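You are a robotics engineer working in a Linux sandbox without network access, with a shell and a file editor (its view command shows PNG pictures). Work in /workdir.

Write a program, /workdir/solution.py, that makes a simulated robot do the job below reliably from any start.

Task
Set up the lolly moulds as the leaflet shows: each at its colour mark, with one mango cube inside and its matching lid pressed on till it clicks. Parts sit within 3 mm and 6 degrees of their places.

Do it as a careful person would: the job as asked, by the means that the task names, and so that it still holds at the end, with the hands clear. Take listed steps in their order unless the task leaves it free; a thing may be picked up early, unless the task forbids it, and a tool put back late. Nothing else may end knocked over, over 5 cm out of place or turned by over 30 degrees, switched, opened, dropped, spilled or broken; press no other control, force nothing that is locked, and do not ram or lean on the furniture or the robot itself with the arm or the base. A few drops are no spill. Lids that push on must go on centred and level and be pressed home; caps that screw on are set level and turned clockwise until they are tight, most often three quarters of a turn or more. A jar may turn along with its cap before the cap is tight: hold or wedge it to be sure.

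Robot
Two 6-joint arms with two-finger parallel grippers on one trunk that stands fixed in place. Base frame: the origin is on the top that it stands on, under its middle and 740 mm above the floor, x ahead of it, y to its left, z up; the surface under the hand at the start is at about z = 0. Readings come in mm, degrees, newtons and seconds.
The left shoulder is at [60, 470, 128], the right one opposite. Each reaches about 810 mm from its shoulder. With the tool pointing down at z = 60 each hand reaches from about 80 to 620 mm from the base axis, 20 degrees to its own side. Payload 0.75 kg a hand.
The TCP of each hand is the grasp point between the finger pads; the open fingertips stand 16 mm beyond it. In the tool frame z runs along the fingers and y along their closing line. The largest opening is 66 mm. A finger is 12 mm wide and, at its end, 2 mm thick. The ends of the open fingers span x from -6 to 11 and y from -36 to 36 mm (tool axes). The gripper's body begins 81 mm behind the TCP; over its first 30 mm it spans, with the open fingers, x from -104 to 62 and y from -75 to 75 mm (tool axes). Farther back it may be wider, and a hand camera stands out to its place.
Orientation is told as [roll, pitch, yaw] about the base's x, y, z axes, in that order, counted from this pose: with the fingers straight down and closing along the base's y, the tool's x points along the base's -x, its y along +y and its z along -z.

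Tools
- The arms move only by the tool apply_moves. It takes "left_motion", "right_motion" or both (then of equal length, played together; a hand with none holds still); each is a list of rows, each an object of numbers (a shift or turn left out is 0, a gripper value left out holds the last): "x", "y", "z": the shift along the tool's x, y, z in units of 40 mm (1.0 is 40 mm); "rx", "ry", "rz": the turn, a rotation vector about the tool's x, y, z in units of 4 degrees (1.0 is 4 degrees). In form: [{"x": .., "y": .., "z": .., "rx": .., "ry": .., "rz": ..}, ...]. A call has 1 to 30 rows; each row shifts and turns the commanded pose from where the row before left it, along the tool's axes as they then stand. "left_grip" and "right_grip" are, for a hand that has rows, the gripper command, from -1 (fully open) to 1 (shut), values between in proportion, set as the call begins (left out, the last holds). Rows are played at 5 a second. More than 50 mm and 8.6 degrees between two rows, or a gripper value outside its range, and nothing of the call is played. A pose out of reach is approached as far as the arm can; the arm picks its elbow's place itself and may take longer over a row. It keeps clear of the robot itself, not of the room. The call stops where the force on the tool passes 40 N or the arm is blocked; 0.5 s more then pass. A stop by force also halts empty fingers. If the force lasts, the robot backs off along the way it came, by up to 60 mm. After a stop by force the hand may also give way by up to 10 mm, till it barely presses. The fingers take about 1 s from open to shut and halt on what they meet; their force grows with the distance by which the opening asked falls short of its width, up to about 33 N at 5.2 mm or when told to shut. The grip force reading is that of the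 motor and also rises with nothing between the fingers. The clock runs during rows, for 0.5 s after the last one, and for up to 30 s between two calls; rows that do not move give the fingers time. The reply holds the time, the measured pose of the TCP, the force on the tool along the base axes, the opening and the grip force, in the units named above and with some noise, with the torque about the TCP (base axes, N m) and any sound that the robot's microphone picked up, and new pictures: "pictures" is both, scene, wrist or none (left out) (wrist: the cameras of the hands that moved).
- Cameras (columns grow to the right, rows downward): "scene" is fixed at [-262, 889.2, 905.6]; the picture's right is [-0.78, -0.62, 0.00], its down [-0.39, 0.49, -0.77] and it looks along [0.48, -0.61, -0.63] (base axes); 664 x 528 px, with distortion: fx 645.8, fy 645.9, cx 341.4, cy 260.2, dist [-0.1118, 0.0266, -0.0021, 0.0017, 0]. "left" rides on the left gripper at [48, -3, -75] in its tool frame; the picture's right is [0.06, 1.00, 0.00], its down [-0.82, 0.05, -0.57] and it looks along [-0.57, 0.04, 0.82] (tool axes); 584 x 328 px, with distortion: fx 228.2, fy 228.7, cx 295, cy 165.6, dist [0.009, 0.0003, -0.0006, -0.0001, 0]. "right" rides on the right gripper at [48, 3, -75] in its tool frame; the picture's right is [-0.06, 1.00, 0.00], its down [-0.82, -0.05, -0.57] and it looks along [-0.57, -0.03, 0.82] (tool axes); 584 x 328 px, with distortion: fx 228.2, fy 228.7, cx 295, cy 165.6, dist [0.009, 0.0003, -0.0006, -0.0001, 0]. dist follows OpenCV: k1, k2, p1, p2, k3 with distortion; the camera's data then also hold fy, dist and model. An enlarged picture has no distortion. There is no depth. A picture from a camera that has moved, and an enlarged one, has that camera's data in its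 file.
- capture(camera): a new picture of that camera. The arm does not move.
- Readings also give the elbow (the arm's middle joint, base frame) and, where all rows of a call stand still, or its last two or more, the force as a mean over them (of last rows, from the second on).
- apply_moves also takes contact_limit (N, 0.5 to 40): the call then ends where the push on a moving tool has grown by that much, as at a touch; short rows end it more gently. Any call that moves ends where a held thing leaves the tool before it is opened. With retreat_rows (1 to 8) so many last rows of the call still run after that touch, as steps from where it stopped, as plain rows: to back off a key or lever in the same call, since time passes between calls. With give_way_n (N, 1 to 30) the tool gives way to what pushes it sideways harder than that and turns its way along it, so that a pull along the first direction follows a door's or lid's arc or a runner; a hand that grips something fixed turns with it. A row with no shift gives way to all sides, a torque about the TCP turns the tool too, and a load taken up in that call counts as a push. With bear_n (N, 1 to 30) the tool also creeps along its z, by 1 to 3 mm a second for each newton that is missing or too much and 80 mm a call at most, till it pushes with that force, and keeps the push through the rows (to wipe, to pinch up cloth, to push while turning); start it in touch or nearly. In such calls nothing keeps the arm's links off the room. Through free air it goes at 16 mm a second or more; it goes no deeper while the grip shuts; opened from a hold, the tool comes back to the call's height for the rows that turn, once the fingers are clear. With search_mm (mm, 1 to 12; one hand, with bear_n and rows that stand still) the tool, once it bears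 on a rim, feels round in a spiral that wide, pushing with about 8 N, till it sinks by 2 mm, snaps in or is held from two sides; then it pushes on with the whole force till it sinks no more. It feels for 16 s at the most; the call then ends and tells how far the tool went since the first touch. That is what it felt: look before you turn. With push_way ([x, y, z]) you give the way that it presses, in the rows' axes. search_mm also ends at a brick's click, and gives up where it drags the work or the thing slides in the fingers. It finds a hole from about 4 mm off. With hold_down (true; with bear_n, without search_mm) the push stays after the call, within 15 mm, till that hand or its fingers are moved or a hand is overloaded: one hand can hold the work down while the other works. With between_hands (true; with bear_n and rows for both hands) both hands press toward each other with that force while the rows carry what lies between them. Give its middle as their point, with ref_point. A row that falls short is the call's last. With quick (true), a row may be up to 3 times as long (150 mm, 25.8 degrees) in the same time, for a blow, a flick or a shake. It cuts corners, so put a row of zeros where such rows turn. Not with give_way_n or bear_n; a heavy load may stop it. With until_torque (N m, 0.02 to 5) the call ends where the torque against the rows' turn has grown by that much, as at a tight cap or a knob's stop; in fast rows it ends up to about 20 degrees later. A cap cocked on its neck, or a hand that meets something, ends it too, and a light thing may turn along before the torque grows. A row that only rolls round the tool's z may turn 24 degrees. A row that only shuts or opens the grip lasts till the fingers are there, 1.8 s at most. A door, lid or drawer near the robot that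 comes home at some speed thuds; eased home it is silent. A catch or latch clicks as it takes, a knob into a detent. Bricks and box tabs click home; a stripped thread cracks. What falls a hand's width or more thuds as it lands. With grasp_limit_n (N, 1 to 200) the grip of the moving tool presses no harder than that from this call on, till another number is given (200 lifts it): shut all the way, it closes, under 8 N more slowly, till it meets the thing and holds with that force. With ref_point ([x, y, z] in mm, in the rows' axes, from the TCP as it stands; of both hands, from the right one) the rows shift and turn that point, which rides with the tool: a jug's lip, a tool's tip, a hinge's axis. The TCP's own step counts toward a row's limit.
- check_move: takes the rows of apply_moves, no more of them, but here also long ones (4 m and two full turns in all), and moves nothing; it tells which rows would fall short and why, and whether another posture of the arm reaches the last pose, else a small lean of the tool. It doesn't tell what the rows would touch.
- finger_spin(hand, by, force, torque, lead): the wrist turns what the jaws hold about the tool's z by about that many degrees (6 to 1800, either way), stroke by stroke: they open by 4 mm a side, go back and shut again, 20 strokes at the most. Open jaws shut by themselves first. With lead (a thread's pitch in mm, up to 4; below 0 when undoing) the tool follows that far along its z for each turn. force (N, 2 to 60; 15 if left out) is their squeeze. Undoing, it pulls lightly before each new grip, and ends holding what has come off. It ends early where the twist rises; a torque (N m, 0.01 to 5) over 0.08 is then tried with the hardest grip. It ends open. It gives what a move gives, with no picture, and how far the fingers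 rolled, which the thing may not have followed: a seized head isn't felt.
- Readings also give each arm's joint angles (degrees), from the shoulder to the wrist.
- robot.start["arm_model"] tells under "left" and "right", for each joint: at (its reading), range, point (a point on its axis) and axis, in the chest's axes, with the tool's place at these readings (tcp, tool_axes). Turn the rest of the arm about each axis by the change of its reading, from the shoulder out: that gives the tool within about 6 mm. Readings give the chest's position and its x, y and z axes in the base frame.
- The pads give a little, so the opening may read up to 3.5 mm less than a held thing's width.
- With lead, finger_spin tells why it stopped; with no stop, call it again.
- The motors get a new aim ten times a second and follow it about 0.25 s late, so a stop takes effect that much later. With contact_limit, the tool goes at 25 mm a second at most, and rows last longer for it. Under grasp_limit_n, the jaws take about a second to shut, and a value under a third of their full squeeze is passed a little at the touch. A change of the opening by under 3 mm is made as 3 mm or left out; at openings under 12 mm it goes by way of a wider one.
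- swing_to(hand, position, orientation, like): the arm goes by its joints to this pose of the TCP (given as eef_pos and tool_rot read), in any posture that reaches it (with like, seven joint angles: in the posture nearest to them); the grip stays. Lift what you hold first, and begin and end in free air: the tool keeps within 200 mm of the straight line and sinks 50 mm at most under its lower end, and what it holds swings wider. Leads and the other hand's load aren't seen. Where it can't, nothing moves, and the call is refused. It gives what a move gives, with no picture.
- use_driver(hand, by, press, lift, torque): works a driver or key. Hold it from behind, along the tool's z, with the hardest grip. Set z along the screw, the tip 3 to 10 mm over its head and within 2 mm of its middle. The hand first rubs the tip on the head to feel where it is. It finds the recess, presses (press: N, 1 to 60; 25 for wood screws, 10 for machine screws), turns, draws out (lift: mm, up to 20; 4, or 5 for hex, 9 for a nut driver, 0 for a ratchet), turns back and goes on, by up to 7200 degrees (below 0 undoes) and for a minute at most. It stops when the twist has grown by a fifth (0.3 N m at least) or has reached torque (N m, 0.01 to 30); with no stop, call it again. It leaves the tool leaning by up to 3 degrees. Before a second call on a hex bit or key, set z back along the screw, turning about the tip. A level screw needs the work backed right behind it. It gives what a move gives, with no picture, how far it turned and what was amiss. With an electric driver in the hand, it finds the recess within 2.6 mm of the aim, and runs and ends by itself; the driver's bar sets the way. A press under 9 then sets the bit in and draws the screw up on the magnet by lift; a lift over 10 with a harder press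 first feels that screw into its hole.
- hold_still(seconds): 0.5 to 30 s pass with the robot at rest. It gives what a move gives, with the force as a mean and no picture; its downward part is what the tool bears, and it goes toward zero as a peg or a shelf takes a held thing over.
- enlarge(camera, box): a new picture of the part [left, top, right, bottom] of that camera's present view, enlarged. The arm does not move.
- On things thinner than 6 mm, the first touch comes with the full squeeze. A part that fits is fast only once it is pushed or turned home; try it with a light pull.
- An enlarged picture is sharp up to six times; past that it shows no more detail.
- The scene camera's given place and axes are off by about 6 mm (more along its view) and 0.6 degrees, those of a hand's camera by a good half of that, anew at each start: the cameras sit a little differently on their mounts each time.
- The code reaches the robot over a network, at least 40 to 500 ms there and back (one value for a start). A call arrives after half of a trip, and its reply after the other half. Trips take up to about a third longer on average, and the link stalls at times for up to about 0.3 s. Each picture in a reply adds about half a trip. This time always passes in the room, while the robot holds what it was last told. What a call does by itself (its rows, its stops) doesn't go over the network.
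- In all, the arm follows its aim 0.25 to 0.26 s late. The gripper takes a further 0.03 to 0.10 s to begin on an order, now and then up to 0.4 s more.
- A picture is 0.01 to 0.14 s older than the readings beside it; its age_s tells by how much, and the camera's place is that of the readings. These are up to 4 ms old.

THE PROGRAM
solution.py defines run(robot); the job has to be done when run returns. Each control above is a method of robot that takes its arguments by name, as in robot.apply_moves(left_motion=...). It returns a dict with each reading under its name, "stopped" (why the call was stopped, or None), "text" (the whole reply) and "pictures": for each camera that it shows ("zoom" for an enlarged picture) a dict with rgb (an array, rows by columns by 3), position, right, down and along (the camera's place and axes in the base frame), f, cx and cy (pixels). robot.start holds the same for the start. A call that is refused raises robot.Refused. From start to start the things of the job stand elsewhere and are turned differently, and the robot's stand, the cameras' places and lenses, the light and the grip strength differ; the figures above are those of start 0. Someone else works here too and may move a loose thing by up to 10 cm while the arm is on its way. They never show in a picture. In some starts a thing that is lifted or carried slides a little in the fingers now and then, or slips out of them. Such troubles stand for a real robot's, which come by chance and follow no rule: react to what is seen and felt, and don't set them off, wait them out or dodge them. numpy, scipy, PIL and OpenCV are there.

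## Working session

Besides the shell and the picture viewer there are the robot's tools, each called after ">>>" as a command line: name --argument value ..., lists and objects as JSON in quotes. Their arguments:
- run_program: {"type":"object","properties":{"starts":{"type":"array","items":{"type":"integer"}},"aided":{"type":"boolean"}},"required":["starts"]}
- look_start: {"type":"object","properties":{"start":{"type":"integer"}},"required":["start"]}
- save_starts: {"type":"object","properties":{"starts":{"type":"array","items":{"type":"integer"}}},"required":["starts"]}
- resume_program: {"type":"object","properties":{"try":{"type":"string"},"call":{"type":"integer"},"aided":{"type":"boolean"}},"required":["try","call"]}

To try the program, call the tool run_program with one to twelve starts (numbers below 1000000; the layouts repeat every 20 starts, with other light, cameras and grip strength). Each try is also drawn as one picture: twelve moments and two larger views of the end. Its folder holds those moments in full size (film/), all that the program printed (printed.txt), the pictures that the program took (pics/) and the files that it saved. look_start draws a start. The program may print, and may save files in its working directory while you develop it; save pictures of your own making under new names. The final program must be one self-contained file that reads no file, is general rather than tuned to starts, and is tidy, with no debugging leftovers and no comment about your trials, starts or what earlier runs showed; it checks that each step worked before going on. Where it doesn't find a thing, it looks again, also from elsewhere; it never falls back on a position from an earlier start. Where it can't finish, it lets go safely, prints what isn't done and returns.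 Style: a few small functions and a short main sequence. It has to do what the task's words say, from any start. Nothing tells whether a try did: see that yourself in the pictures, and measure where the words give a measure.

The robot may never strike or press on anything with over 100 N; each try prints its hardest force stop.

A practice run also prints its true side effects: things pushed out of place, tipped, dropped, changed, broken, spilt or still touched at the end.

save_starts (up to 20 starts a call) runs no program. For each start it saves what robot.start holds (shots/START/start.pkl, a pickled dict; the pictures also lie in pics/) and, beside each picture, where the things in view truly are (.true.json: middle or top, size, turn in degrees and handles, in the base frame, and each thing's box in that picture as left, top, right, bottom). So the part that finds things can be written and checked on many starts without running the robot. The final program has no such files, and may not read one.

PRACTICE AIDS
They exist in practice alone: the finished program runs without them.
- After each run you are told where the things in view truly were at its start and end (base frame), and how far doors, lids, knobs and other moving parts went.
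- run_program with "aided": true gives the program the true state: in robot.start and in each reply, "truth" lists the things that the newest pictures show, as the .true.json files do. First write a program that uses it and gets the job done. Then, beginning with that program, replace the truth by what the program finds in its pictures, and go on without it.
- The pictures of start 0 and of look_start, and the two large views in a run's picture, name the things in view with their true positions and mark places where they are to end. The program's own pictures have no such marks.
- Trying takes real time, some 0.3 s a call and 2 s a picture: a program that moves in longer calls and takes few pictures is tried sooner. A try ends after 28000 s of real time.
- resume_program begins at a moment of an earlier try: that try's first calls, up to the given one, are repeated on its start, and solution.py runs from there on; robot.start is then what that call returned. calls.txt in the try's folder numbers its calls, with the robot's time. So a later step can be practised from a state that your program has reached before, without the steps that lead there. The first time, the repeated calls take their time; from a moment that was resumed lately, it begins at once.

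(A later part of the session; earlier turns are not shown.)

```bash
cd /workdir; ls; cat build.sh; wc -l src/*; cat src/a_geom.py src/b_things.py src/c_view.py
```

```text
__pycache__
build.sh
dev
old
pics
runs
shots
solution.py
src
start0
#!/bin/bash
cd /workdir; cat src/[a-z]_*.py > solution.py
if [ "$1" != final ]; then cat dev/wrap.py $1 >> solution.py; fi
python3 -m py_compile solution.py && wc -l solution.py
   85 src/a_geom.py
   72 src/b_things.py
  183 src/c_view.py
  172 src/d_arm.py
   89 src/e_scene.py
   74 src/f_plan.py
  326 src/g_steps.py
 1001 total
"""Sets up the lolly moulds in the leaflet's order: moulds, then mango cubes, then lids.

Each arm first calibrates itself on the stand. All things are then located by fitting their outlines in the
hand cameras' pictures, and each is looked at before it is taken, while it is held and after it is put down.
Lengths are in mm and angles in degrees; a pose is a 4 x 4 matrix.
"""
from collections import Counter, namedtuple
from itertools import product

import cv2
import numpy as np
from numpy.linalg import inv, norm
from scipy.ndimage import gaussian_filter
from scipy.optimize import least_squares
from scipy.spatial.transform import Rotation

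COLOURS = ("green", "orange", "purple")
Hole = namedtuple("Hole", "x y colour yaw")
HOLES = [Hole(x, y, colour, 0) for x, colour in zip((-70, 0, 70), COLOURS) for y in (-35, 35)]


# ---------------------------------------------------------------- geometry

def shift(x=0.0, y=0.0, z=0.0):
    pose = np.eye(4)
    pose[:3, 3] = x, y, z
    return pose


def turn(axis, angle):
    i, j = {"x": (1, 2), "y": (2, 0), "z": (0, 1)}[axis]
    pose, c, s = np.eye(4), np.cos(np.radians(angle)), np.sin(np.radians(angle))
    pose[i, i], pose[i, j], pose[j, i], pose[j, j] = c, -s, s, c
    return pose


def frame(rotation, position):
    pose = shift(*position)
    pose[:3, :3] = rotation
    return pose


def screw(step):
    """The pose given by a shift and a rotation vector."""
    return frame(Rotation.from_rotvec(step[3:], degrees=True).as_matrix(), step[:3])


def unscrew(pose):
    return np.r_[pose[:3, 3], Rotation.from_matrix(pose[:3, :3]).as_rotvec(degrees=True)]


def placed(pose, points):
    return np.asarray(points, float) @ pose[:3, :3].T + pose[:3, 3]


def heading(vector):
    return np.degrees(np.arctan2(vector[1], vector[0]))


def lean(pose):
    """The angle between the pose's z axis and the vertical."""
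    return np.degrees(np.arccos(np.clip(pose[2, 2], -1, 1)))


def apart(a, b):
    return norm((a - b)[:3, 3])


def near(a, b, distance, angle):
    miss = unscrew(inv(a) @ b)
    return norm(miss[:3]) < distance and norm(miss[3:]) < angle


def pointing(azimuth, tilt):
    """A tool that points down, its camera looking toward the azimuth, then tilted that way."""
    return turn("z", azimuth) @ turn("y", 180 - tilt)


def ring(radius, z, x=0, y=0):
    angles = np.radians(np.arange(0, 360, 9))
    return np.c_[x + radius * np.cos(angles), y + radius * np.sin(angles), np.full(len(angles), z)]


def box(xs, ys, zs):
    return np.array(list(product(xs, ys, zs)), float)


# ---------------------------------------------------------------- the things

# How each kind may rest, the turn after which it looks the same, its width in the grip and its height in the stand.
RESTS = {"stand": [shift()], "mould": [shift(z=3.5)], "cube": [shift(z=16)], "lid": [shift(z=49.5)]}
SYMMETRY = {"stand": 360, "mould": 15, "cube": 90, "lid": 180}
WIDTH = {"mould": 44, "cube": 18, "lid": 12}
SEAT = {"mould": 7, "cube": 20, "lid": 83}
RIM = 3.9  # how much higher a lid lies on the mould's rim than in its seat
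LAID = shift(z=85)  # a lid that lies on a mould and is not pressed home


class Thing:
    """A part of the set. Its origin is its foot; a lid's is under its flange and a cube's in its middle."""

    def __init__(self, kind, colour, rest, pose=None):
        self.kind, self.colour, self.rest, self.pose = kind, colour, rest, pose
        self.hole = self.seen = None

    def middle(self):
        return placed(self.pose, (0, 0, {"stand": 26, "mould": 41, "cube": 0, "lid": 10}[self.kind]))

    def levelled(self):
        return shift(*self.pose[:2, 3]) @ turn("z", heading((self.pose @ inv(self.rest))[:, 0])) @ self.rest

    def parts(self, eye):
        """Convex pieces with their look, in the order in which they cover each other for this eye."""
        c = self.colour
        if self.kind == "stand":
            plate = box(range(-112, 113, 28), range(-70, 71, 35), [52])
            parts = [(np.r_[plate, plate - (0, 0, 52)], None), (plate, "white")]
            for x, y, mark, _ in HOLES:
                parts += [(ring(21.4, 52, x, y), "dark"), (box((x - 16, x + 16), np.sign(y) * np.r_[60, 68], [52]), mark)]
            return parts
        if self.kind == "mould":
            foot = ring(20.4, 45) if self.hole else ring(18.5, 0)
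            parts = [(np.r_[foot, ring(21.6, 76)], c), (np.r_[ring(23.6, 76), ring(23.6, 82)], c)]
            return parts + [(ring(19.7, 82), "dark")] * bool(eye[2] > 92)
        if self.kind == "lid":
            profile = [(8.8, 9.5), (12.2, 36), (11, 44), (5.5, 47.5)]
            handle = np.concatenate([box((-x, x), (-5.6, 5.6), [z]) for x, z in profile])
            parts = [(np.r_[ring(27, 0), ring(27, 9.5)], c), (handle, c)]
            return parts if eye[2] > 0 else parts[::-1]
        return [] if self.hole else [(box((-8.2, 8.2), (-8.2, 8.2), (-8, 8)), c)]

    def distance(self, points):
        """Roughly how far the points are from the thing."""
        x, y, z = np.abs((points - self.middle()) @ self.pose[:3, :3]).T
        if self.kind == "stand":
            return np.max([x - 112, y - 70, z - 26], 0)
        if self.kind == "mould":
            return np.maximum(np.hypot(x, y) - 24, z - 41)
        if self.kind == "lid":
            return np.minimum(np.maximum(np.hypot(x, y) - 27, z - 2), np.max([x - 13, y - 6, z - 38], 0))
        return np.max([x, y, z], 0) - 11


def finger(width, side, margin):
    """The corners of one finger in the tool frame."""
    sections = [(-1, 9, 2, 16 + margin), (-24, 26, 22, -42), (-20, 20, 22, -70)]
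    return np.concatenate([box((a - margin, b + margin), side * (width / 2 + np.r_[-margin, thick + margin]), [z])
                           for a, b, thick, z in sections])


def hand(width):
    """Points on the fingers, their rail and the cameras, in the tool frame."""
    fingers = np.r_[finger(width, -1, 0), finger(width, 1, 0)].reshape(2, 3, 4, 3)
    edges = np.linspace(fingers[:, 0], fingers[:, 1], 7).reshape(-1, 3)
    rail = box((-20, 20), range(-75, 76, 15), [-81])
    cameras = [box([x], (-22, 0, 22), [z]) for x, z in ((40, -80), (60, -70), (72, -90), (-50, -88), (-78, -90), (-104, -92), (-120, -116))]
    return np.concatenate([edges, rail, *cameras])


# ---------------------------------------------------------------- seeing

# Mixes of red, green and blue in which a piece is brighter than its surroundings.
CHANNELS = {"green": (-0.75, 1, -0.5), "purple": (0.3, -1.3, 1), "orange": (1, -1, -0.5), "mango": (0.6, 0.1, -1),
            "white": (0, 0, 1), "dark": (-0.33, -0.33, -0.33), "shade": (0.6, 0.6, 0.6)}
# How far a fit may shift and turn a thing, along and about three axes.
ANY_POSE = (20, 20, 20, 5, 5, 5)
ON_SURFACE = (20, 20, 1.0, 0.15, 0.15, 20)
ON_MOULD = (20, 20, 1.0, 3, 3, 20)


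def camera_pose(picture):
    axes = Rotation.from_matrix(np.c_[picture["right"], picture["down"], picture["along"]])
    return frame(axes.as_matrix(), picture["position"])


class View:
    """One picture of a hand camera."""

    def __init__(self, picture, camera, tool, width):
        self.camera, self.eye, self.size = camera, camera[:3, 3], np.array(picture["rgb"].shape[1::-1])
        self.lens = np.array([[picture["f"], 0, picture["cx"]], [0, picture["fy"], picture["cy"]], [0, 0, 1]])
        maps = cv2.initUndistortRectifyMap(self.lens, np.array(picture["dist"], float), None, self.lens, self.size, cv2.CV_32FC1)
        straight = cv2.remap(picture["rgb"].astype(np.float32), *maps, cv2.INTER_CUBIC, borderMode=cv2.BORDER_REPLICATE)
        self.image = cv2.GaussianBlur(straight, (0, 0), 0.7).clip(0)
        self.fingers = np.zeros(self.image.shape[:2], np.uint8)
        for side in (-1, 1):
            corners = self.pixels(placed(tool, finger(width, side, 1.5)))
            cv2.fillConvexPoly(self.fingers, cv2.convexHull(corners.round().astype(np.int32)), 1)
        r, g, b = np.moveaxis(self.image / (self.image.max(2, keepdims=True) + 8), 2, 0)
        tints = {"green": (g - np.maximum(r, b) - 0.06) / 0.12, "purple": (np.minimum(r, b) - g - 0.03) / 0.1,
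                 "orange": np.minimum(r - g - 0.3, r - b - 0.42) / 0.12,
                 "mango": np.minimum(r - b - 0.5, 0.52 - r + g) / 0.1 * (r > g)}
        self.tint = {name: np.clip(tint, 0, 1) for name, tint in tints.items()}

    def pixels(self, points):
        local = (points - self.eye) @ self.camera[:3, :3]
        return local[..., :2] / np.maximum(local[..., 2:], 5) * self.lens.diagonal()[:2] + self.lens[:2, 2]

    def sample(self, image, pixels):
        pixels = pixels.astype(np.float32)
        return cv2.remap(image, pixels[..., 0], pixels[..., 1], cv2.INTER_LINEAR)

    def overlapping(self, thing, others):
        """Those of the others that may touch the thing in the picture."""
        rays = np.array([t.middle() - self.eye for t in (thing, *others)])
        ranges = norm(rays, axis=1)
        cones = np.arcsin(np.minimum([{"stand": 150, "cube": 25}.get(t.kind, 55) for t in (thing, *others)] / ranges, 1))
        angles = np.arccos(np.clip(rays @ rays[0] / ranges / ranges[0], -1, 1))
        return [t for t, touches in zip(others, (angles < cones + cones[0])[1:]) if touches and t is not thing]

    def draw(self, things):
        """A picture of piece numbers, and for each number its thing, its look and its outline's corners."""
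        numbers, pieces = np.zeros(self.fingers.shape, np.int32), [(None, None, None)]
        for thing in sorted(things, key=lambda t: (t.kind != "stand", -norm(t.middle() - self.eye))):
            for corners, look in thing.parts(placed(inv(thing.pose), self.eye)):
                corners = placed(thing.pose, corners)
                corners = corners[(corners - self.eye) @ self.camera[:3, 2] > 15]
                if len(corners) > 2:
                    pixels = self.pixels(corners).astype(np.float32)
                    hull = cv2.convexHull(pixels, returnPoints=False)[:, 0]
                    cv2.fillConvexPoly(numbers, (pixels[hull] * 16).round().astype(np.int32), len(pieces), shift=4)
                    pieces.append((thing, look, corners[np.r_[hull, hull[0]]]))
        numbers[self.fingers > 0] = len(pieces)
        return numbers, pieces + [(None, None, None)]

    def outline(self, group, others):
        """Points on the visible edges of the group, with their outward normals and the channels that show them."""
        numbers, pieces = self.draw([*group, *(t for t in self.overlapping(group[0], others) if t not in group)])
        found = [(np.zeros((0, 3)), np.zeros((0, 2)), np.zeros(0, "U6"))]
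        for number, (thing, look, corners) in enumerate(pieces):
            if thing not in group or look is None:
                continue
            sides = np.diff(self.pixels(corners), axis=0)
            lengths = np.r_[0, np.cumsum(norm(sides, axis=1))]
            spots = np.arange(1, lengths[-1], 2.5)
            nearness = 1 / ((corners - self.eye) @ self.camera[:3, 2])
            points = np.stack([np.interp(spots, lengths, c * nearness) / np.interp(spots, lengths, nearness) for c in corners.T], -1)
            normals = sides[np.searchsorted(lengths, spots) - 1, ::-1] * (1, -1)
            normals /= norm(normals, axis=1, keepdims=True)
            pixels = self.pixels(points)
            inside = ((pixels > 4) & (pixels < self.size - 5)).all(1)
            if thing.kind == "stand" and look not in COLOURS:
                # The plate's edges are sharp only where they hide its sides.
                downward = ((self.pixels(points - (0, 0, 4)) - pixels) * normals).sum(1)
                inside &= downward * (1 if look == "white" else -1) < 0.7
            points, normals, pixels = points[inside], normals[inside], pixels[inside]
            inner, outer = (numbers[tuple((pixels + d * normals).round().astype(int).T[::-1])] for d in (-1.5, 2.5))
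            alike = np.array([piece[1] == look for piece in pieces])[outer]
            own = np.array([piece[0] is thing and thing.kind == "lid" for piece in pieces])[outer]
            keep = (inner == number) & (outer < number) & (own | ~alike)
            found.append((points[keep], normals[keep], np.where(alike, "shade", look)[keep]))
        return map(np.concatenate, zip(*found))

    def edges(self, pixels, normals, looks, reach):
        """How far along each normal the picture has an edge, and how clear it is (0 to 1)."""
        steps = np.arange(-reach - 1, reach + 1.1, 0.5)
        mixes = np.array([CHANNELS[look] for look in looks])
        values = (self.sample(self.image, pixels[:, None] + steps[:, None] * normals[:, None]) * mixes[:, None]).sum(2)
        drop, steps, rows = values[:, :-2] - values[:, 2:], steps[1:-1], np.arange(len(pixels))
        drop[looks == "shade"] = np.abs(drop[looks == "shade"])
        peak = (drop[:, 1:-1] >= drop[:, :-2]) & (drop[:, 1:-1] >= drop[:, 2:])
        best = np.argmax(drop[:, 1:-1] * peak * np.exp(-0.5 * (steps[1:-1] / reach) ** 2), 1)
        a, b, c = (drop[rows, best + i] for i in range(3))
        offsets = steps[best + 1] + 0.25 * np.clip((a - c) / np.minimum(a - 2 * b + c, -1e-3), -1, 1)
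        return offsets, np.clip((b - 1.5) / 6, 0, 1) * peak[rows, best]

    def fit(self, group, others, freedom, reaches, axes=np.eye(4)):
        """Moves the group as one body onto its edges in the picture, seeking them within each reach in turn.

        Returns the share of its outline that lies on edges and the information matrix of its pose.
        """
        lead, axes = group[0], np.kron(np.eye(2), axes[:3, :3])
        prior, moved = axes @ np.diag(np.array(freedom, float) ** -2) @ axes.T, np.zeros(6)
        for reach in reaches:
            points, normals, looks = self.outline(group, others)
            if len(points) < 15:
                return 0.0, prior
            pixels, pivot = self.pixels(points), shift(*lead.middle())
            slack = np.maximum(1, (1.5 if lead.kind == "cube" else 0.6) * self.lens[0, 0] / ((points - self.eye) @ self.camera[:3, 2]))
            reach = max(reach, 2 * np.median(slack))
            offsets, clear = self.edges(pixels, normals, looks, reach)
            slope = np.stack([((self.pixels(points + 0.1 * e) - pixels) * normals).sum(1) * 10 for e in np.eye(3)], 1)
            slope, step = np.c_[slope, np.radians(np.cross(points - pivot[:3, 3], slope))], np.zeros(6)
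            for scale in reach / np.arange(2, 14, 2):
                weighted = slope.T * clear / (1 + ((offsets - slope @ step) / np.maximum(scale, 0.4 * slack)) ** 2) / slack ** 2
                information = weighted @ slope + prior
                step = np.linalg.solve(information, weighted @ offsets - prior @ moved)
            moved += step
            for thing in group:
                thing.pose = pivot @ screw(step) @ inv(pivot) @ thing.pose
        on_edge = (np.abs(offsets - slope @ step) < slack) & (clear > 0.25)
        return on_edge.mean(), information

    def filled(self, thing, others):
        """The share of the thing's coloured pieces that shows their colour, and how much of them is in view."""
        numbers, pieces = self.draw([thing, *self.overlapping(thing, others)])
        own = [(n, look, corners) for n, (owner, look, corners) in enumerate(pieces) if owner is thing and look in self.tint]
        if not own:
            return 0.0, 0.0
        tints = np.concatenate([self.tint[look][numbers == n] for n, look, _ in own])
        whole = cv2.contourArea(cv2.convexHull(self.pixels(np.concatenate([c for _, _, c in own])).astype(np.float32)))
        inside = sum((numbers == n).sum() for n, piece in enumerate(pieces) if piece[0] is thing)
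        return tints.sum() / max(len(tints), 1), inside / max(whole, 1)

    def contents(self, mould):
        """A measure that a cube in the mould raises: it makes a pattern on the bottom and tints the glossy wall."""
        wall, bottom = (self.sample(self.image, self.pixels(placed(mould.pose, rings))) + 1 for rings in
                        ([ring(17, z) for z in (20, 27, 34, 41)], [ring(radius, 21) for radius in (4, 6, 8, 10)]))
        wall, bottom = np.median(wall, (0, 1)), bottom.sum(2)
        pattern = norm(np.fft.rfft(bottom / bottom.mean())[:, 2:6], axis=1).mean() / 20
        return pattern - 2 * norm(wall / wall.sum() - (0.6, 0.37, 0.03))

    def guesses(self, thing, others, count):
        """The poses at which the thing, resting as it does, would best cover free pixels of its colours."""
        numbers, pieces = self.draw(others)
        free = np.array([owner is None or owner.kind == "stand" for owner, _, _ in pieces[:-1]] + [False])[numbers]
        pieces = [(p[::max(1, len(p) // 11)], look) for p, look in thing.parts((0, 0, 0)) if look in self.tint]
        maps = {look: cv2.GaussianBlur(self.tint[look] * free, (0, 0), 1.5) for _, look in pieces}
        steps = np.arange(-400, 401, 5.0)
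        spots = box(self.eye[0] + steps, self.eye[1] + steps, [0])
        pixels = self.pixels(spots + (0, 0, {"cube": 17, "lid": 55}.get(thing.kind, 45)))
        likely = ((pixels > 0) & (pixels < self.size)).all(1) & (norm(spots - self.eye, axis=1) < 560)
        if thing.kind != "stand":
            likely &= self.sample(maps[thing.colour], pixels[None])[0] > 0.15
        spots = spots[likely]
        if len(spots) == 0:
            return []
        yaws = {"stand": range(0, 360, 5), "mould": [0]}.get(thing.kind, range(0, SYMMETRY[thing.kind], 30))
        rests = [turn("z", yaw) @ thing.rest for yaw in yaws]
        scores = np.zeros((len(rests), len(spots)))
        for (i, rest), (corners, look) in product(enumerate(rests), pieces):
            for scale, weight in ((0.7, 1.0), (2.0, -0.5)):
                points = placed(rest, corners.mean(0) + scale * (corners - corners.mean(0)))
                scores[i] += weight * self.sample(maps[look], self.pixels(spots[:, None] + points)).mean(1) / len(pieces)
        poses = []
        while len(poses) < count and scores.max() > 0.2:
            i, k = np.unravel_index(scores.argmax(), scores.shape)
            poses.append(shift(*spots[k]) @ rests[i])
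            scores[:, norm(spots - spots[k], axis=1) < 18] = 0
        return poses
```

```bash
cd /workdir; cat src/d_arm.py src/e_scene.py
```

```text
# ---------------------------------------------------------------- the arms

class Arm:
    """One arm. Its poses are true ones: the readings, corrected by the calibrated errors."""

    # Expected errors: six joint offsets, the sag of three joints, the camera's shift and turn on its mount.
    SPREAD = np.r_[[2.0] * 6, [0.3] * 3, [3.5] * 3, [0.35] * 3]
    # How far friction lets each joint trail its command, and the torque (N m) that bends it by one degree.
    PLAY = np.array([0.1, 0.55, 0.3, 0, 0, 0])
    STIFFNESS = np.array([1.5, 5.3, 4.5, 1.3, 1.6, 1.0])

    def __init__(self, robot, name):
        self.robot, self.name = robot, name
        model = robot.start["arm_model"][name]
        joints = np.array([model["point"][i] for i in (1, 3, 5)] + [model["tcp"]])
        self.shoulder = joints[0] + robot.start["chest position"]
        self.links = norm(np.diff(joints, axis=0), axis=1)
        self.errors, self.ways = np.zeros(len(self.SPREAD)), np.zeros(6)
        self.held, self.in_hand, self.clicked = None, None, False
        self.note(robot.start)
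        self.mount = inv(self.reading) @ camera_pose(robot.start["pictures"][name])

    def note(self, reply):
        """Takes in a reply: where the hand is, whether it still holds its thing and whether that has clicked."""
        self.reply, self.clicked = reply, self.clicked or "snap" in reply["text"]
        rotation = Rotation.from_euler("xyz", self.read("tool_rot"), degrees=True).as_matrix()
        self.reading = frame(rotation, self.read("eef_pos")) @ pointing(0, 0)
        if self.held and self.read("width") < WIDTH[self.held.kind] - 6:
            self.held = None
        elif self.held:
            self.held.pose = self.pose() @ self.in_hand

    def read(self, key):
        return self.reply[f"{self.name}_{key}"]

    def forward(self, q):
        pose = shift(*self.shoulder) @ turn("z", q[0]) @ turn("y", q[1]) @ shift(z=self.links[0]) @ turn("y", q[2])
        return pose @ shift(z=self.links[1]) @ turn("z", q[3]) @ turn("y", q[4]) @ turn("z", q[5]) @ shift(z=self.links[2])

    def wrist(self, pose):
        return pose[:3, 3] - self.links[2] * pose[:3, 2] - self.shoulder

    def joints(self, pose):
        wrist, (upper, fore, _) = self.wrist(pose), self.links
        bend = np.arccos(np.clip((wrist @ wrist - upper ** 2 - fore ** 2) / (2 * upper * fore), -1, 1))
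        slope = heading((wrist[2], norm(wrist[:2]))) - heading((upper + fore * np.cos(bend), fore * np.sin(bend)))
        m = (turn("z", heading(wrist)) @ turn("y", slope + np.degrees(bend))).T @ pose
        return np.array([heading(wrist), slope, np.degrees(bend), heading(m[:, 2]), lean(m), heading((-m[2, 0], m[2, 1]))])

    def bent(self, pose, change):
        q = self.joints(pose)
        return self.forward(q + change) @ inv(self.forward(q)) @ pose

    def corrected(self, pose, errors):
        upper, fore, last = np.sin(np.radians(np.cumsum(self.joints(pose)[[1, 2, 4]])))
        sag = np.array([0, errors[6] * (upper + 0.6 * fore), errors[7] * fore, 0, errors[8] * last, 0])
        return self.bent(pose, errors[:6] + sag)

    def pose(self):
        return self.corrected(self.reading, self.errors)

    def camera(self, reading, errors):
        return self.corrected(reading, errors) @ self.mount @ screw(errors[9:])

    def above(self, pose):
        return (self.pose() - pose)[2, 3]

    def settle(self):
        self.note(self.robot.hold_still(seconds=0.5))

    def look(self):
        self.settle()
        picture = self.robot.capture(camera=self.name)["pictures"][self.name]
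        self.reading = camera_pose(picture) @ inv(self.mount)
        return View(picture, self.camera(self.reading, self.errors), self.pose(), self.read("width"))

    def play(self, rows, grip=None, **options):
        if grip is not None:
            options[f"{self.name}_grip"] = float(np.clip(1 - grip / 33, -1, 1))
        self.note(self.robot.apply_moves(**{f"{self.name}_motion": rows}, **options))
        return not self.reply["stopped"]

    def move(self, *poses, step=30, **options):
        """Goes straight from pose to pose, taking up the play of each joint that turns back; false if it was stopped."""
        now, last, ways, rows = self.reading, self.pose(), self.ways, []
        for pose in poses:
            change, last = self.joints(pose) - self.joints(last), pose
            self.ways = np.where(np.abs(change) > 0.1, np.sign(change), self.ways)
            goal = self.corrected(pose, -self.errors)
            goal = self.bent(goal @ inv(self.corrected(goal, self.errors)) @ pose, (self.ways - ways) * self.PLAY)
            way, spin = goal[:3, 3] - now[:3, 3], unscrew(inv(now) @ goal)[3:]
            count = int(max(norm(way) / step, norm(spin) / 7)) + 1
            for _ in range(count):
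                row = np.r_[way @ now[:3, :3], spin] / count
                rows.append(dict(zip(("x", "y", "z", "rx", "ry", "rz"), (row / ((40,) * 3 + (4,) * 3)).tolist())))
                now = now @ screw(row)
        return all(self.play(rows[i:i + 30], **options) for i in range(0, len(rows), 30))

    def creep(self, tool, way, distances, **options):
        """Nears the pose along the way, each move making up for the error of the last; false if it meets something."""
        return all(self.move(shift(*(-distance * way)) @ tool, **options) and (tool - self.pose())[:3, 3] @ way < distance + 9
                   for distance in distances)

    def advance(self, tool, distances, opening):
        return self.creep(tool, tool[:3, 2], distances, step=12, grip=opening)

    def lower(self, tool, *heights):
        return self.creep(tool, np.array([0, 0, -1]), heights, step=7)

    def offset(self, tool):
        """How far the held thing is from where it would be with the tool at this pose."""
        return ((self.pose() - tool) @ self.in_hand)[:3, 3]

    def centre(self, tool):
        """Swings the wrist, whose joints have the least play, until the held thing is straight over its goal."""
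        for _ in range(3):
            pose, miss = self.pose(), self.offset(tool)[:2]
            if norm(miss) < 0.6:
                break
            pivot = self.wrist(pose) + self.shoulder
            x, y = np.degrees(miss / (placed(pose, self.in_hand[:3, 3]) - pivot)[2])
            self.move(shift(*pivot) @ turn("x", y) @ turn("y", -x) @ shift(*-pivot) @ pose)

    def touch(self, tool):
        """Sinks in small steps until the held thing bears lightly on something."""
        for _ in range(8):
            if self.clicked or self.read("ft_force")[2] > 8.5:
                break
            self.move(shift(z=self.above(tool) - 2.2) @ tool, step=3)

    def push(self, force):
        """Aims past the pose by as much as the joints bend when the held thing presses straight down with the force."""
        pose = self.pose()
        levers = np.degrees([((self.bent(pose, joint) - pose) @ self.in_hand)[2, 3] for joint in np.eye(6)]) / 1000
        return self.move(self.bent(pose, (self.read("ft_force")[2] - force) * levers / self.STIFFNESS), step=5)

    def lift(self, height):
        return self.move(self.within_reach(shift(z=height) @ self.pose()), step=12)

    def within_reach(self, pose, limit=596):
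        """The pose, drawn in level toward the shoulder as far as the arm needs."""
        wrist = self.wrist(pose)
        excess = max(0, 1 - np.sqrt(max(limit ** 2 - wrist[2] ** 2, 0)) / norm(wrist[:2]))
        return shift(*(-excess * wrist[:2])) @ pose

    def raised(self, pose):
        """The pose, lifted until the hand and what it holds pass over everything on the table."""
        points = hand(self.read("width"))
        if self.held:
            points = np.r_[points, placed(self.in_hand, [(0, 0, -40 * (self.held.kind == "lid") - 10)])]
        return self.within_reach(shift(z=max(0, 145 - placed(pose, points)[:, 2].min())) @ pose)

    def route(self, goal):
        """Poses that lead over the things to the goal. The tool turns as the joints would, so none runs into its limit."""
        start = self.pose()
        if near(start, goal, 25, 20):
            return [goal]
        up, over = self.raised(start), self.raised(goal)
        a, b = self.joints(up), self.joints(over)
        count = int(max(apart(up, over) / 30, norm(b - a) / 8)) + 1
        return [up, *(self.raised(frame(self.forward(a + f * (b - a))[:3, :3], (up + f * (over - up))[:3, 3]))
                      for f in np.arange(1, count + 1) / count), goal]

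    def travel(self, goal, **options):
        """Goes to the goal, a second time if the joints' friction has stopped it, unless it has lost its thing."""
        held = self.held
        return any(self.move(*self.route(goal), **options) for _ in range(2) if self.held is held)

    def park(self):
        rest = shift(230, self.shoulder[1] * 1.1, 230) @ pointing(0, 0)
        return near(self.pose(), rest, 40, 20) or self.travel(rest)


# ---------------------------------------------------------------- what is on the table

# Each kind and colour of part, and how many there are of it.
PARTS = {("stand", "white"): 1, **{(kind, colour): 2 for kind in ("mould", "lid") for colour in COLOURS}, ("cube", "mango"): 6}


class Scene:
    """What is known of the things on the table."""

    def __init__(self):
        self.things = []
        self.empty = {}  # for each hole, what View.contents gives while its mould is empty
        self.first_spot = {"stand": (330, -40), "mould": (330, 300), "cube": (200, 300), "lid": (330, -330)}

    @property
    def stand(self):
        return next((t for t in self.things if t.kind == "stand"), None)

    def missing(self):
        return [part for part, count in PARTS.items() if sum((t.kind, t.colour) == part for t in self.things) < count]

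    def seat(self, hole, kind):
        return self.stand.pose @ shift(hole.x, hole.y, SEAT[kind]) @ turn("z", hole.yaw)

    def open_holes(self, kind):
        return [hole for hole in HOLES if not any(t.kind == kind and t.hole == hole for t in self.things)]

    def at(self, hole):
        return [t for t in self.things if norm((t.pose - self.seat(hole, "mould"))[:2, 3]) < 25]

    def suitable(self, kind, hole):
        """The loose things that may go to the hole. If one lies on it already, no other will do."""
        loose = [t for t in self.things if t.kind == kind and not t.hole]
        return [t for t in [t for t in self.at(hole) if t in loose] or loose if t.colour in (hole.colour, "mango")]

    def forget(self, thing):
        self.things.remove(thing)
        self.first_spot[thing.kind] = thing.middle()[:2]

    def locate(self, view, thing, guess=None):
        """Fits the thing to the picture, from its pose or the guess. If it isn't there, it stays and false is returned."""
        group = [thing] + [t for t in self.things if t.hole and thing is self.stand]
        before, reset = [t.pose for t in group], (thing.levelled() if guess is None else guess) @ inv(thing.pose)
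        for t in group:
            t.pose = reset @ t.pose
        freedom = ON_MOULD if thing.rest is LAID else ON_SURFACE
        view.fit(group, self.things, freedom, (10, 8, 6, 4, 3))
        if thing.kind in ("lid", "cube"):
            trials = [Thing(thing.kind, thing.colour, thing.rest, shift(*thing.middle()) @ turn("z", yaw) @ shift(*-thing.middle()) @ thing.pose)
                      for yaw in range(0, SYMMETRY[thing.kind], 15)]
            others = [t for t in self.things if t is not thing]
            thing.pose = max(trials, key=lambda t: view.fit([t], others, (1, 1, 0.1, 0.1, 0.1, 8), (3, 0))[0]).pose
        score = view.fit(group, self.things, freedom, (3, 0, 0))[0]
        if score > (0.5 if thing.kind == "stand" else 0.6) and (len(group) > 1 or view.filled(thing, self.things)[0] > 0.45):
            thing.seen = view
            return True
        for t, pose in zip(group, before):
            t.pose = pose
        return False

    def follow_stand(self, view):
        """Locates the stand with all that is in it, also if it has been moved."""
        stand = self.stand
        return self.locate(view, stand) or any(near(guess, stand.pose, 130, 60) and self.locate(view, stand, guess)
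                                               for guess in view.guesses(stand, [], 6))

    def discover(self, view):
        for kind, colour in self.missing():
            for rest in RESTS[kind]:
                for pose in view.guesses(Thing(kind, colour, rest), self.things, 8):
                    thing = Thing(kind, colour, rest, pose)
                    free = lambda: all(t.distance(thing.middle()[None])[0] > 5 for t in self.things)
                    if free() and self.locate(view, thing) and free() and (kind == "stand" or view.filled(thing, self.things)[1] > 0.5):
                        self.things.append(thing)

    def update(self, view):
        """Checks the loose things that the picture should show, and takes in those that it shows anew."""
        doubted = []
        for thing in [t for t in self.things if t.kind != "stand" and not t.hole]:
            colour, visible = view.filled(thing, self.things)
            if visible > 0.55 and (colour < 0.4 or norm(thing.middle() - view.eye) < 220) and not self.locate(view, thing):
                doubted.append(thing)
        for thing in doubted:
            self.forget(thing)
        self.discover(view)
        self.things += [t for t in doubted if view.filled(t, self.things)[0] > 0.4
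                        and all(norm(t.middle() - other.middle()) > 35 for other in self.things)]
```

```bash
cd /workdir; cat src/f_plan.py src/g_steps.py
```

```text
# ---------------------------------------------------------------- choosing how to take and put a thing

TILTS = (0, 12, 24, 34, 42, 49, 56, -15, -30)
PAD = shift(x=-4, z=-8)  # from the middle of the finger pads to the TCP
BACK = shift(z=-70)  # from a grasp to where the hand looks before it
RISE = {"mould": 72, "cube": 25, "lid": 53}  # from a thing's place up to where it is aimed
# The tool's possible poses in the frame of the thing that it holds.
GRIPS = {kind: [shift(z=height) @ pointing(0, tilt) @ PAD for tilt in tilts]
         for kind, height, tilts in (("mould", 66, TILTS), ("cube", 4, (0, 20)), ("lid", 26, TILTS))}


def effort(arm, tool, via, opening, obstacles):
    """How awkward it is for the arm to work at this pose and at the one that it comes by."""
    reach = max(norm(arm.wrist(tool)), norm(arm.wrist(via)))
    if reach > 602:
        return np.inf
    q = np.abs([arm.joints(tool), arm.joints(via)])
    slack = min(((175, 84, 168, 175, 126, 175) - q).min(), q[:, 4].min() - 5)
    if slack < 3:
        return np.inf
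    points = np.concatenate([placed(tool + f * (via - tool), hand(opening)) for f in (0, 0.25, 0.5)])
    gap = min([t.distance(points).min() for t in obstacles if norm(t.middle() - tool[:3, 3]) < 330] + [points[:, 2].min() + 2])
    leaflet = (points[:, 0] - 0.55 * points[:, 2] - 480).max()
    cost = max(0, reach - 575) ** 2 / 25 + max(0, 15 - slack) ** 2 / 8 + max(0, 10 - gap) ** 2 + max(0, leaflet) / 2
    return cost + (180 - lean(tool)) / 4 + (q[0, 3] + q[0, 5]) / 40 if gap > 0 else np.inf


def easiest(arm, tools, via, opening, obstacles):
    """The cost and the pose of the best of these tool poses. The one that the hand is at is preferred."""
    now = arm.pose()
    costs = [effort(arm, tool, via(tool), opening, obstacles) - 6 * near(now, via(tool), 40, 7) for tool in tools]
    return min(costs), tools[int(np.argmin(costs))]


def best_put(scene, arm, thing, in_hand, hole):
    """The cost and the tool's pose with which the held thing is best put at the hole."""
    kind, seat = thing.kind, scene.seat(hole, thing.kind)
    if kind == "cube":
        tools = [shift(*seat[:2, 3], 91 + abs(tilt) / 12) @ pointing(azimuth, tilt) @ shift(*-in_hand[:3, 3])
                 for tilt in TILTS for azimuth in range(0, 360, 15)]
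    else:
        tools = [seat @ turn("z", yaw) @ inv(in_hand) for yaw in range(0, 360, SYMMETRY[kind])]
    apart_from = [thing, *scene.at(hole)]
    return easiest(arm, tools, lambda tool: shift(z=RISE[kind]) @ tool, WIDTH[kind] + 11, [t for t in scene.things if t not in apart_from])


def best_take(scene, arms, things, hole):
    """The least cost of bringing one of the things to the hole, and the plan: arm, thing, tool pose and grip."""
    best = np.inf, None
    for arm, grip in product(arms, GRIPS[things[0].kind] if things else []):
        takes = [(*easiest(arm, [thing.pose @ turn("z", yaw) @ grip for yaw in range(0, 360, SYMMETRY[thing.kind])],
                           lambda tool: tool @ BACK, WIDTH[thing.kind] + 18, [t for t in scene.things if t is not thing]), thing)
                 for thing in things]
        cost, tool, thing = min(takes, key=lambda take: take[0])
        if cost - 6 < best[0]:
            cost += best_put(scene, arm, thing, inv(grip), hole)[0]
            if cost < best[0]:
                best = cost, (arm, thing, tool, grip)
    return best


def next_place(scene, arms, hole):
    """Where a lid for the hole goes next: there or, if that is awkward, loosely onto a free mould to be taken anew."""
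    lids, extra = scene.suitable("lid", hole), 25
    best = best_take(scene, arms, lids, hole)[0], hole
    for free, yaw in product(scene.open_holes("lid"), range(5, 180, 15)):
        place = Hole(free.x, free.y, hole.colour, yaw)
        if best[0] > extra + 8 and not any(t.kind == "lid" for t in scene.at(place)):
            cost = extra + best_take(scene, arms, [Thing("lid", hole.colour, LAID, scene.seat(place, "lid"))], hole)[0]
            if cost < best[0]:
                best = min(best, (cost + best_take(scene, arms, lids, place)[0], place))
    return best[1]


# ---------------------------------------------------------------- looking round

SPOTS = [(x, y) for x in (330, 200, 470) for y in (-40, 130, -210, 300, -380, 450, -540)]


def survey_pose(arm, x, y, swing=0, tilt=0, back=150):
    """A pose from which the camera has this spot of the table in the clear part of its picture."""
    pose = shift(x, y, 50) @ pointing(heading((x, y) - arm.shoulder[:2]) + swing, tilt) @ shift(z=-back)
    return arm.within_reach(shift(z=max(0, 175 - pose[2, 3])) @ pose, 585)


def go(arms, arm, pose, **options):
    """Sends one arm to the pose, the other being out of its way."""
    for other in arms:
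        if other is not arm:
            other.park()
    return arm.travel(pose, **options)


def search(scene, arms, kind):
    """Looks over the table, likely spots first and then from other sides, until no thing of this kind is missing."""
    def complete():
        return all(kind != other for other, _ in scene.missing())

    for swing, (x, y) in product((0, 100), sorted(SPOTS, key=lambda spot: norm(np.subtract(spot, scene.first_spot[kind])))):
        if complete():
            break
        arm = arms[int(y < 0)]
        go(arms, arm, survey_pose(arm, x, y, swing * np.sign(y), back=180), grip=66)
        scene.update(arm.look())
    return complete()


def adjust(arms, shots, stand):
    """Finds the arms' errors and the stand's pose that explain the shots best; returns each shot's miss."""
    n = len(Arm.SPREAD)

    def misses(x):
        pose, found = shift(x[-3], x[-2]) @ turn("z", x[-1]), []
        for arm, reading, seen, weight in shots:
            now = arm.camera(reading, x[arms.index(arm) * n:][:n] * Arm.SPREAD) @ seen
            found.append(weight @ np.r_[(now - pose)[:3, 3], unscrew(now @ inv(pose))[3:]])
        return np.array(found)

    x = np.r_[np.concatenate([arm.errors / Arm.SPREAD for arm in arms]), stand.pose[:2, 3], heading(stand.pose[:, 0])]
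    x = least_squares(lambda x: np.r_[misses(x).ravel(), x[:-3]], x, loss="soft_l1", f_scale=2.5).x
    for arm, errors in zip(arms, x[:-3].reshape(2, n)):
        arm.errors = errors * Arm.SPREAD
    stand.pose = shift(x[-3], x[-2]) @ turn("z", x[-1])
    return norm(misses(x), axis=1)


def calibrate(arms, stand):
    """Lets each hand camera see the stand from all round, which tells how far the arm's readings are off."""
    shots, misses = [], None
    for arm in arms[::-1]:
        for swing, tilt in ((0, 0), (-70, 10), (-140, -15), (-140, -45), (-30, 45), (30, 25), (70, 10), (140, -15), (140, -45), (0, 50)):
            go(arms, arm, survey_pose(arm, *stand.pose[:2, 3], swing, tilt, 130))
            view = arm.look()
            seen = Thing("stand", "white", stand.rest)
            for seen.pose in [stand.pose] + view.guesses(seen, [], 4):
                score, information = view.fit([seen], [], ANY_POSE, (10, 10, 8, 6, 5, 4, 3, 3, 0, 0))
                if score > 0.5 and view.filled(seen, [])[0] > 0.4:
                    spread = inv(information) * 2 + np.diag([0.2] * 3 + [0.08] * 3) ** 2
                    shots.append((arm, arm.reading, inv(view.camera) @ seen.pose, inv(np.linalg.cholesky(spread))))
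                    misses = adjust(arms, shots, stand)
                    break
    while len(shots) > 1 and misses.max() > 6:
        del shots[misses.argmax()]
        misses = adjust(arms, shots, stand)
    return all(sum(shot[0] is arm for shot in shots) >= 7 for arm in arms)


def prepare(scene, arms):
    """Finds the stand, calibrates the arms on it and then finds all the other things."""
    for _ in range(3):
        scene.things = []
        if not search(scene, arms, "stand"):
            return False
        if calibrate(arms, scene.stand):
            scene.things = [scene.stand]
            for kind in ("lid", "mould", "cube"):
                search(scene, arms, kind)
            return True
        for arm in arms:
            arm.errors = 0 * arm.errors
    return False


def look_down(scene, arms, hole):
    """A picture from straight above the hole."""
    def cost(arm, pose):
        reached = arm.within_reach(pose)
        return effort(arm, reached, reached, 66, []) + 2 * apart(pose, reached) + apart(arm.pose(), pose) / 15

    spot = scene.seat(hole, "mould")[:2, 3]
    options = [(arm, shift(*spot, 255) @ pointing(heading(spot - arm.shoulder[:2]) + swing, -32) @ shift(*-arm.mount[:3, 3]))
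               for arm in arms for swing in (-150, -120, -90, 90, 120, 150)]
    arm, pose = min(options, key=lambda option: cost(*option))
    go(arms, arm, arm.within_reach(pose))
    view = arm.look()
    scene.follow_stand(view)
    return view


def check(scene, arms, kind, hole, clicked=False, least=0.1):
    """Looks whether a thing of this kind is at the hole, and notes it there. A lid that hasn't clicked is still loose."""
    view = look_down(scene, arms, hole)
    seat, mould = scene.seat(hole, kind), Thing("mould", hole.colour, None, scene.seat(hole, "mould"))
    thing = Thing(kind, "mango" if kind == "cube" else hole.colour, LAID, seat)
    thing.hole = hole if kind != "lid" or (clicked and hole in HOLES) else None
    if kind == "cube":
        there = view.contents(mould) - scene.empty[hole] > least
    else:
        score = view.fit([thing], scene.things, (6, 6, 5, 1, 1, 3), (12, 8, 6, 4, 3, 0))[0]
        there = score > 0.55 and view.filled(thing, scene.things)[0] > 0.15 and apart(thing.pose, seat) < 16
    if there:
        thing.pose = seat if thing.hole else shift(*(thing.pose - seat)[:2, 3]) @ seat
        scene.things.append(thing)
        if kind == "mould":
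            scene.empty[hole] = view.contents(mould)
    return there


def recover(scene, arms, kind):
    """Makes sure that all things of this kind are known. One that isn't on the table may have fallen into the stand."""
    return search(scene, arms, kind) or any(
        check(scene, arms, kind, hole._replace(colour=colour) if kind == "lid" else hole, least=0.05)
        for other, colour in scene.missing() for hole in scene.open_holes(kind) if other == kind)


# ---------------------------------------------------------------- taking and putting

def approach(scene, arms, kind, hole):
    """Brings a hand before a thing that suits the hole, until a look from there confirms the plan."""
    view = None
    for _ in range(6):
        plan = best_take(scene, arms, scene.suitable(kind, hole), hole)[1]
        if plan is None:
            return None
        arm, thing, tool, _ = plan
        if view and thing.seen is view and near(arm.pose(), tool @ BACK, 15, 16):
            return plan
        go(arms, arm, tool @ BACK, grip=66)
        view = arm.look()
        scene.update(view)


def take(scene, arm, thing, tool, grip):
    """Closes the hand on the thing and lifts it; false if the thing has gone or the hand has met it."""
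    before, width = thing.middle(), WIDTH[thing.kind]
    if arm.advance(tool, (52, 38), width + 18) and scene.locate(arm.look(), thing) and norm(thing.middle() - before) < 10:
        tool = shift(*(thing.middle() - before)) @ tool
        if arm.advance(tool, (24, 14, 6, 0), width + 18):
            arm.play([{}] * 4, grip=0, grasp_limit_n=4 if thing.kind == "cube" else 200)
            if abs(arm.read("width") - width) < 6:
                arm.held, arm.in_hand, arm.clicked = thing, inv(arm.pose()) @ tool @ inv(grip), False
                arm.lift(45)
                measure_held(scene, arm, arm.look())
                return True
            arm.play([{}] * 3, grip=width + 18)
    arm.move(tool @ BACK)
    return False


def measure_held(scene, arm, view):
    """Finds how the thing sits in the fingers. It may have slid, or swung about the line on which they close."""
    thing, tool, fits = arm.held, arm.pose(), []
    if thing is None:
        return False
    for swing, slide, reaches in ((0.4, 3, (6, 4, 3, 3, 0)), (0.4, 10, (16, 10, 6, 4, 3, 0)), (10, 10, (16, 10, 6, 4, 3, 0))):
        thing.pose = tool @ arm.in_hand
        score = view.fit([thing], scene.things, (slide, 2, slide, 0.4, swing, 1), reaches, tool)[0]
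        fits.append((score - 0.1 * len(fits), thing.pose))
    score, pose = max(fits, key=lambda fit: fit[0])
    if score > 0.55:
        arm.in_hand = inv(tool) @ pose
    thing.pose = tool @ arm.in_hand
    return score > 0.55


def lookouts(scene, arm, over):
    """Poses from which to look at the stand: this one if it shows half of the holes, then others above the stand."""
    x, y, z = placed(inv(over @ arm.mount) @ scene.stand.pose, [(hole.x, hole.y, 52) for hole in HOLES]).T
    shown = (np.abs(x) < 1.1 * z) & (np.abs(y + 0.3 * z) < 0.38 * z)
    middle = scene.stand.pose[:2, 3]
    swing = (heading(-over[:, 0]) - heading(middle - arm.shoulder[:2]) + 180) % 360 - 180
    above = [(np.clip(swing, -150, 150), 0, 130), (0, -10, 170), (-70, -10, 230), (70, -10, 230)]
    return [over] * int(shown.sum() >= 3) + [arm.raised(survey_pose(arm, *middle, *way)) for way in above]


def aim(scene, arm, hole):
    """Looks at the stand and the held thing, and brings that over its place. Returns the tool's goal, or None."""
    thing, misses, sure = arm.held, 0, False
    for _ in range(8):
        cost, tool = best_put(scene, arm, thing, arm.in_hand, hole)
        over = shift(z=RISE[thing.kind]) @ tool
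        if not arm.held or cost == np.inf:
            return None
        if sure and arm.travel(over):
            return tool
        poses, before = lookouts(scene, arm, over), scene.stand.pose
        arm.travel(poses[misses % len(poses)])
        view = arm.look()
        seen = scene.follow_stand(view) & (measure_held(scene, arm, view) or misses >= 2)
        sure, misses = seen and near(before, scene.stand.pose, 20, 10), misses + (not seen)


def drop(arm, tool):
    """Lets the held cube go in the mould's mouth. The fingers shut again, lest they wedge there and lift the mould."""
    for _ in range(3):
        if abs(arm.above(tool)) > 3:
            arm.lower(tool, 0)
    arm.play([{}] * 4, grip=arm.read("width") + 7)
    arm.play([{}] * 5, grip=4)
    return not arm.held


def feel(arm, tool):
    """Touches the held lid down, each time where its seat most likely is, until it sinks over the mould's rim."""
    steps = np.arange(-6, 6.1, 0.3)
    seats, goal, drifts = box(steps, steps, steps), tool, []
    belief = (1 + (norm(seats, axis=1) / 3) ** 2) ** -4
    for _ in range(30):
        arm.touch(goal)
        spot = arm.offset(tool)
        fits = 0.9 * np.exp(-(norm((seats - spot)[:, :2], axis=1) / 1.2) ** 4)
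        sunk, on_rim = (chance * (np.exp(-(spot[2] - seats[:, 2] - height) ** 2) + 0.002) for chance, height in ((fits, 0), (1 - fits, RIM)))
        if arm.clicked or not arm.held or belief @ sunk > belief @ on_rim:
            return arm.held is not None
        belief *= sunk + on_rim
        drifts.append(arm.offset(goal) * (1, 1, 0))
        likeliest = seats[gaussian_filter(belief.reshape([len(steps)] * 3), 2).argmax()]
        goal = shift(*(likeliest - np.sum(drifts, 0) / (len(drifts) + 1))) @ tool
        arm.lower(goal, 16, 11.5, 8)
        arm.centre(goal)
    return False


def press(arm, tool):
    """Presses the held lid ever harder until it clicks, then takes the load off again."""
    for force in (14, 21, 27, 32, 35):
        if arm.clicked or arm.above(tool) < -8 or not arm.push(force):
            break
    arm.push(4)
    return arm.clicked


def put(arm, tool, hole):
    """Lowers the held thing to its place, where a lid is pressed home; false if it didn't get there."""
    kind = arm.held.kind
    outside, inside = {"mould": ((62, 55, 49), (39, 26, 13, 2)), "cube": ((15, 7), ()), "lid": ((38, 26, 17, 10), ())}[kind]
    arm.settle()
    if not arm.lower(tool, *outside):
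        return False
    arm.centre(tool)
    if not (arm.lower(tool, *inside) and arm.held):
        return False
    if kind == "cube":
        return drop(arm, tool)
    if kind == "lid":
        return feel(arm, tool) and press(arm, tool) if hole in HOLES else arm.lower(tool, 5)
    return True


def deliver(scene, arm, hole, source):
    """Puts the held thing at the hole or, failing that, back. A lid that doesn't click stays lying on its mould."""
    kind = arm.held.kind
    for _ in range(4):
        tool = aim(scene, arm, hole) if arm.held else None
        if tool is None:
            break
        if put(arm, tool, hole) or (kind == "lid" and arm.above(tool) < 12):
            return
        arm.lift(RISE[kind] - arm.above(tool))
    if arm.held and arm.travel(shift(z=55) @ source @ inv(arm.in_hand)):
        arm.lower(source @ inv(arm.in_hand), 46, 38, 26, 14, 2)


def let_go(arm):
    if arm.held:
        arm.held = None
        arm.play([{}] * 4, grip=arm.read("width") + 14)
    arm.lift(35)
    arm.move(arm.within_reach(arm.pose() @ shift(z=-55)), grip=66)


def serve(scene, arms, kind, hole):
    """Fetches a thing of this kind, puts it at the hole and looks whether it is there."""
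    plan = approach(scene, arms, kind, hole)
    if plan is None:
        return
    arm, thing, source = plan[0], plan[1], plan[1].pose
    if take(scene, *plan):
        if arm.held:
            deliver(scene, arm, hole, source)
        let_go(arm)
        scene.forget(thing)
        check(scene, arms, kind, hole, arm.clicked)


def fill(scene, arms, kind, arm):
    """Serves all holes with this kind, the farthest from the arm first. A hole that gives trouble is put off."""
    tries = Counter()
    while holes := [hole for hole in scene.open_holes(kind) if tries[hole] < 8]:
        hole = min(holes, key=lambda hole: (not scene.suitable(kind, hole), tries[hole] // 4, -norm(scene.seat(hole, kind)[:3, 3] - arm.shoulder)))
        tries[hole] += 1 if recover(scene, arms, kind) else 4
        if hole in scene.open_holes(kind):
            serve(scene, arms, kind, next_place(scene, arms, hole) if kind == "lid" else hole)
    return not scene.open_holes(kind)


def run(robot):
    scene, arms = Scene(), [Arm(robot, "left"), Arm(robot, "right")]
    if not prepare(scene, arms):
        print("Nothing is done: the stand could not be found and measured.")
    else:
        for kind, arm in (("mould", arms[0]), ("cube", arms[0]), ("lid", arms[1])):
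            if not fill(scene, arms, kind, arm):
                marks = ", ".join(hole.colour for hole in scene.open_holes(kind))
                print(f"Not done: the {kind}s at these marks, and the steps after them: {marks}.")
                break
    for arm in arms:
        arm.park()
```

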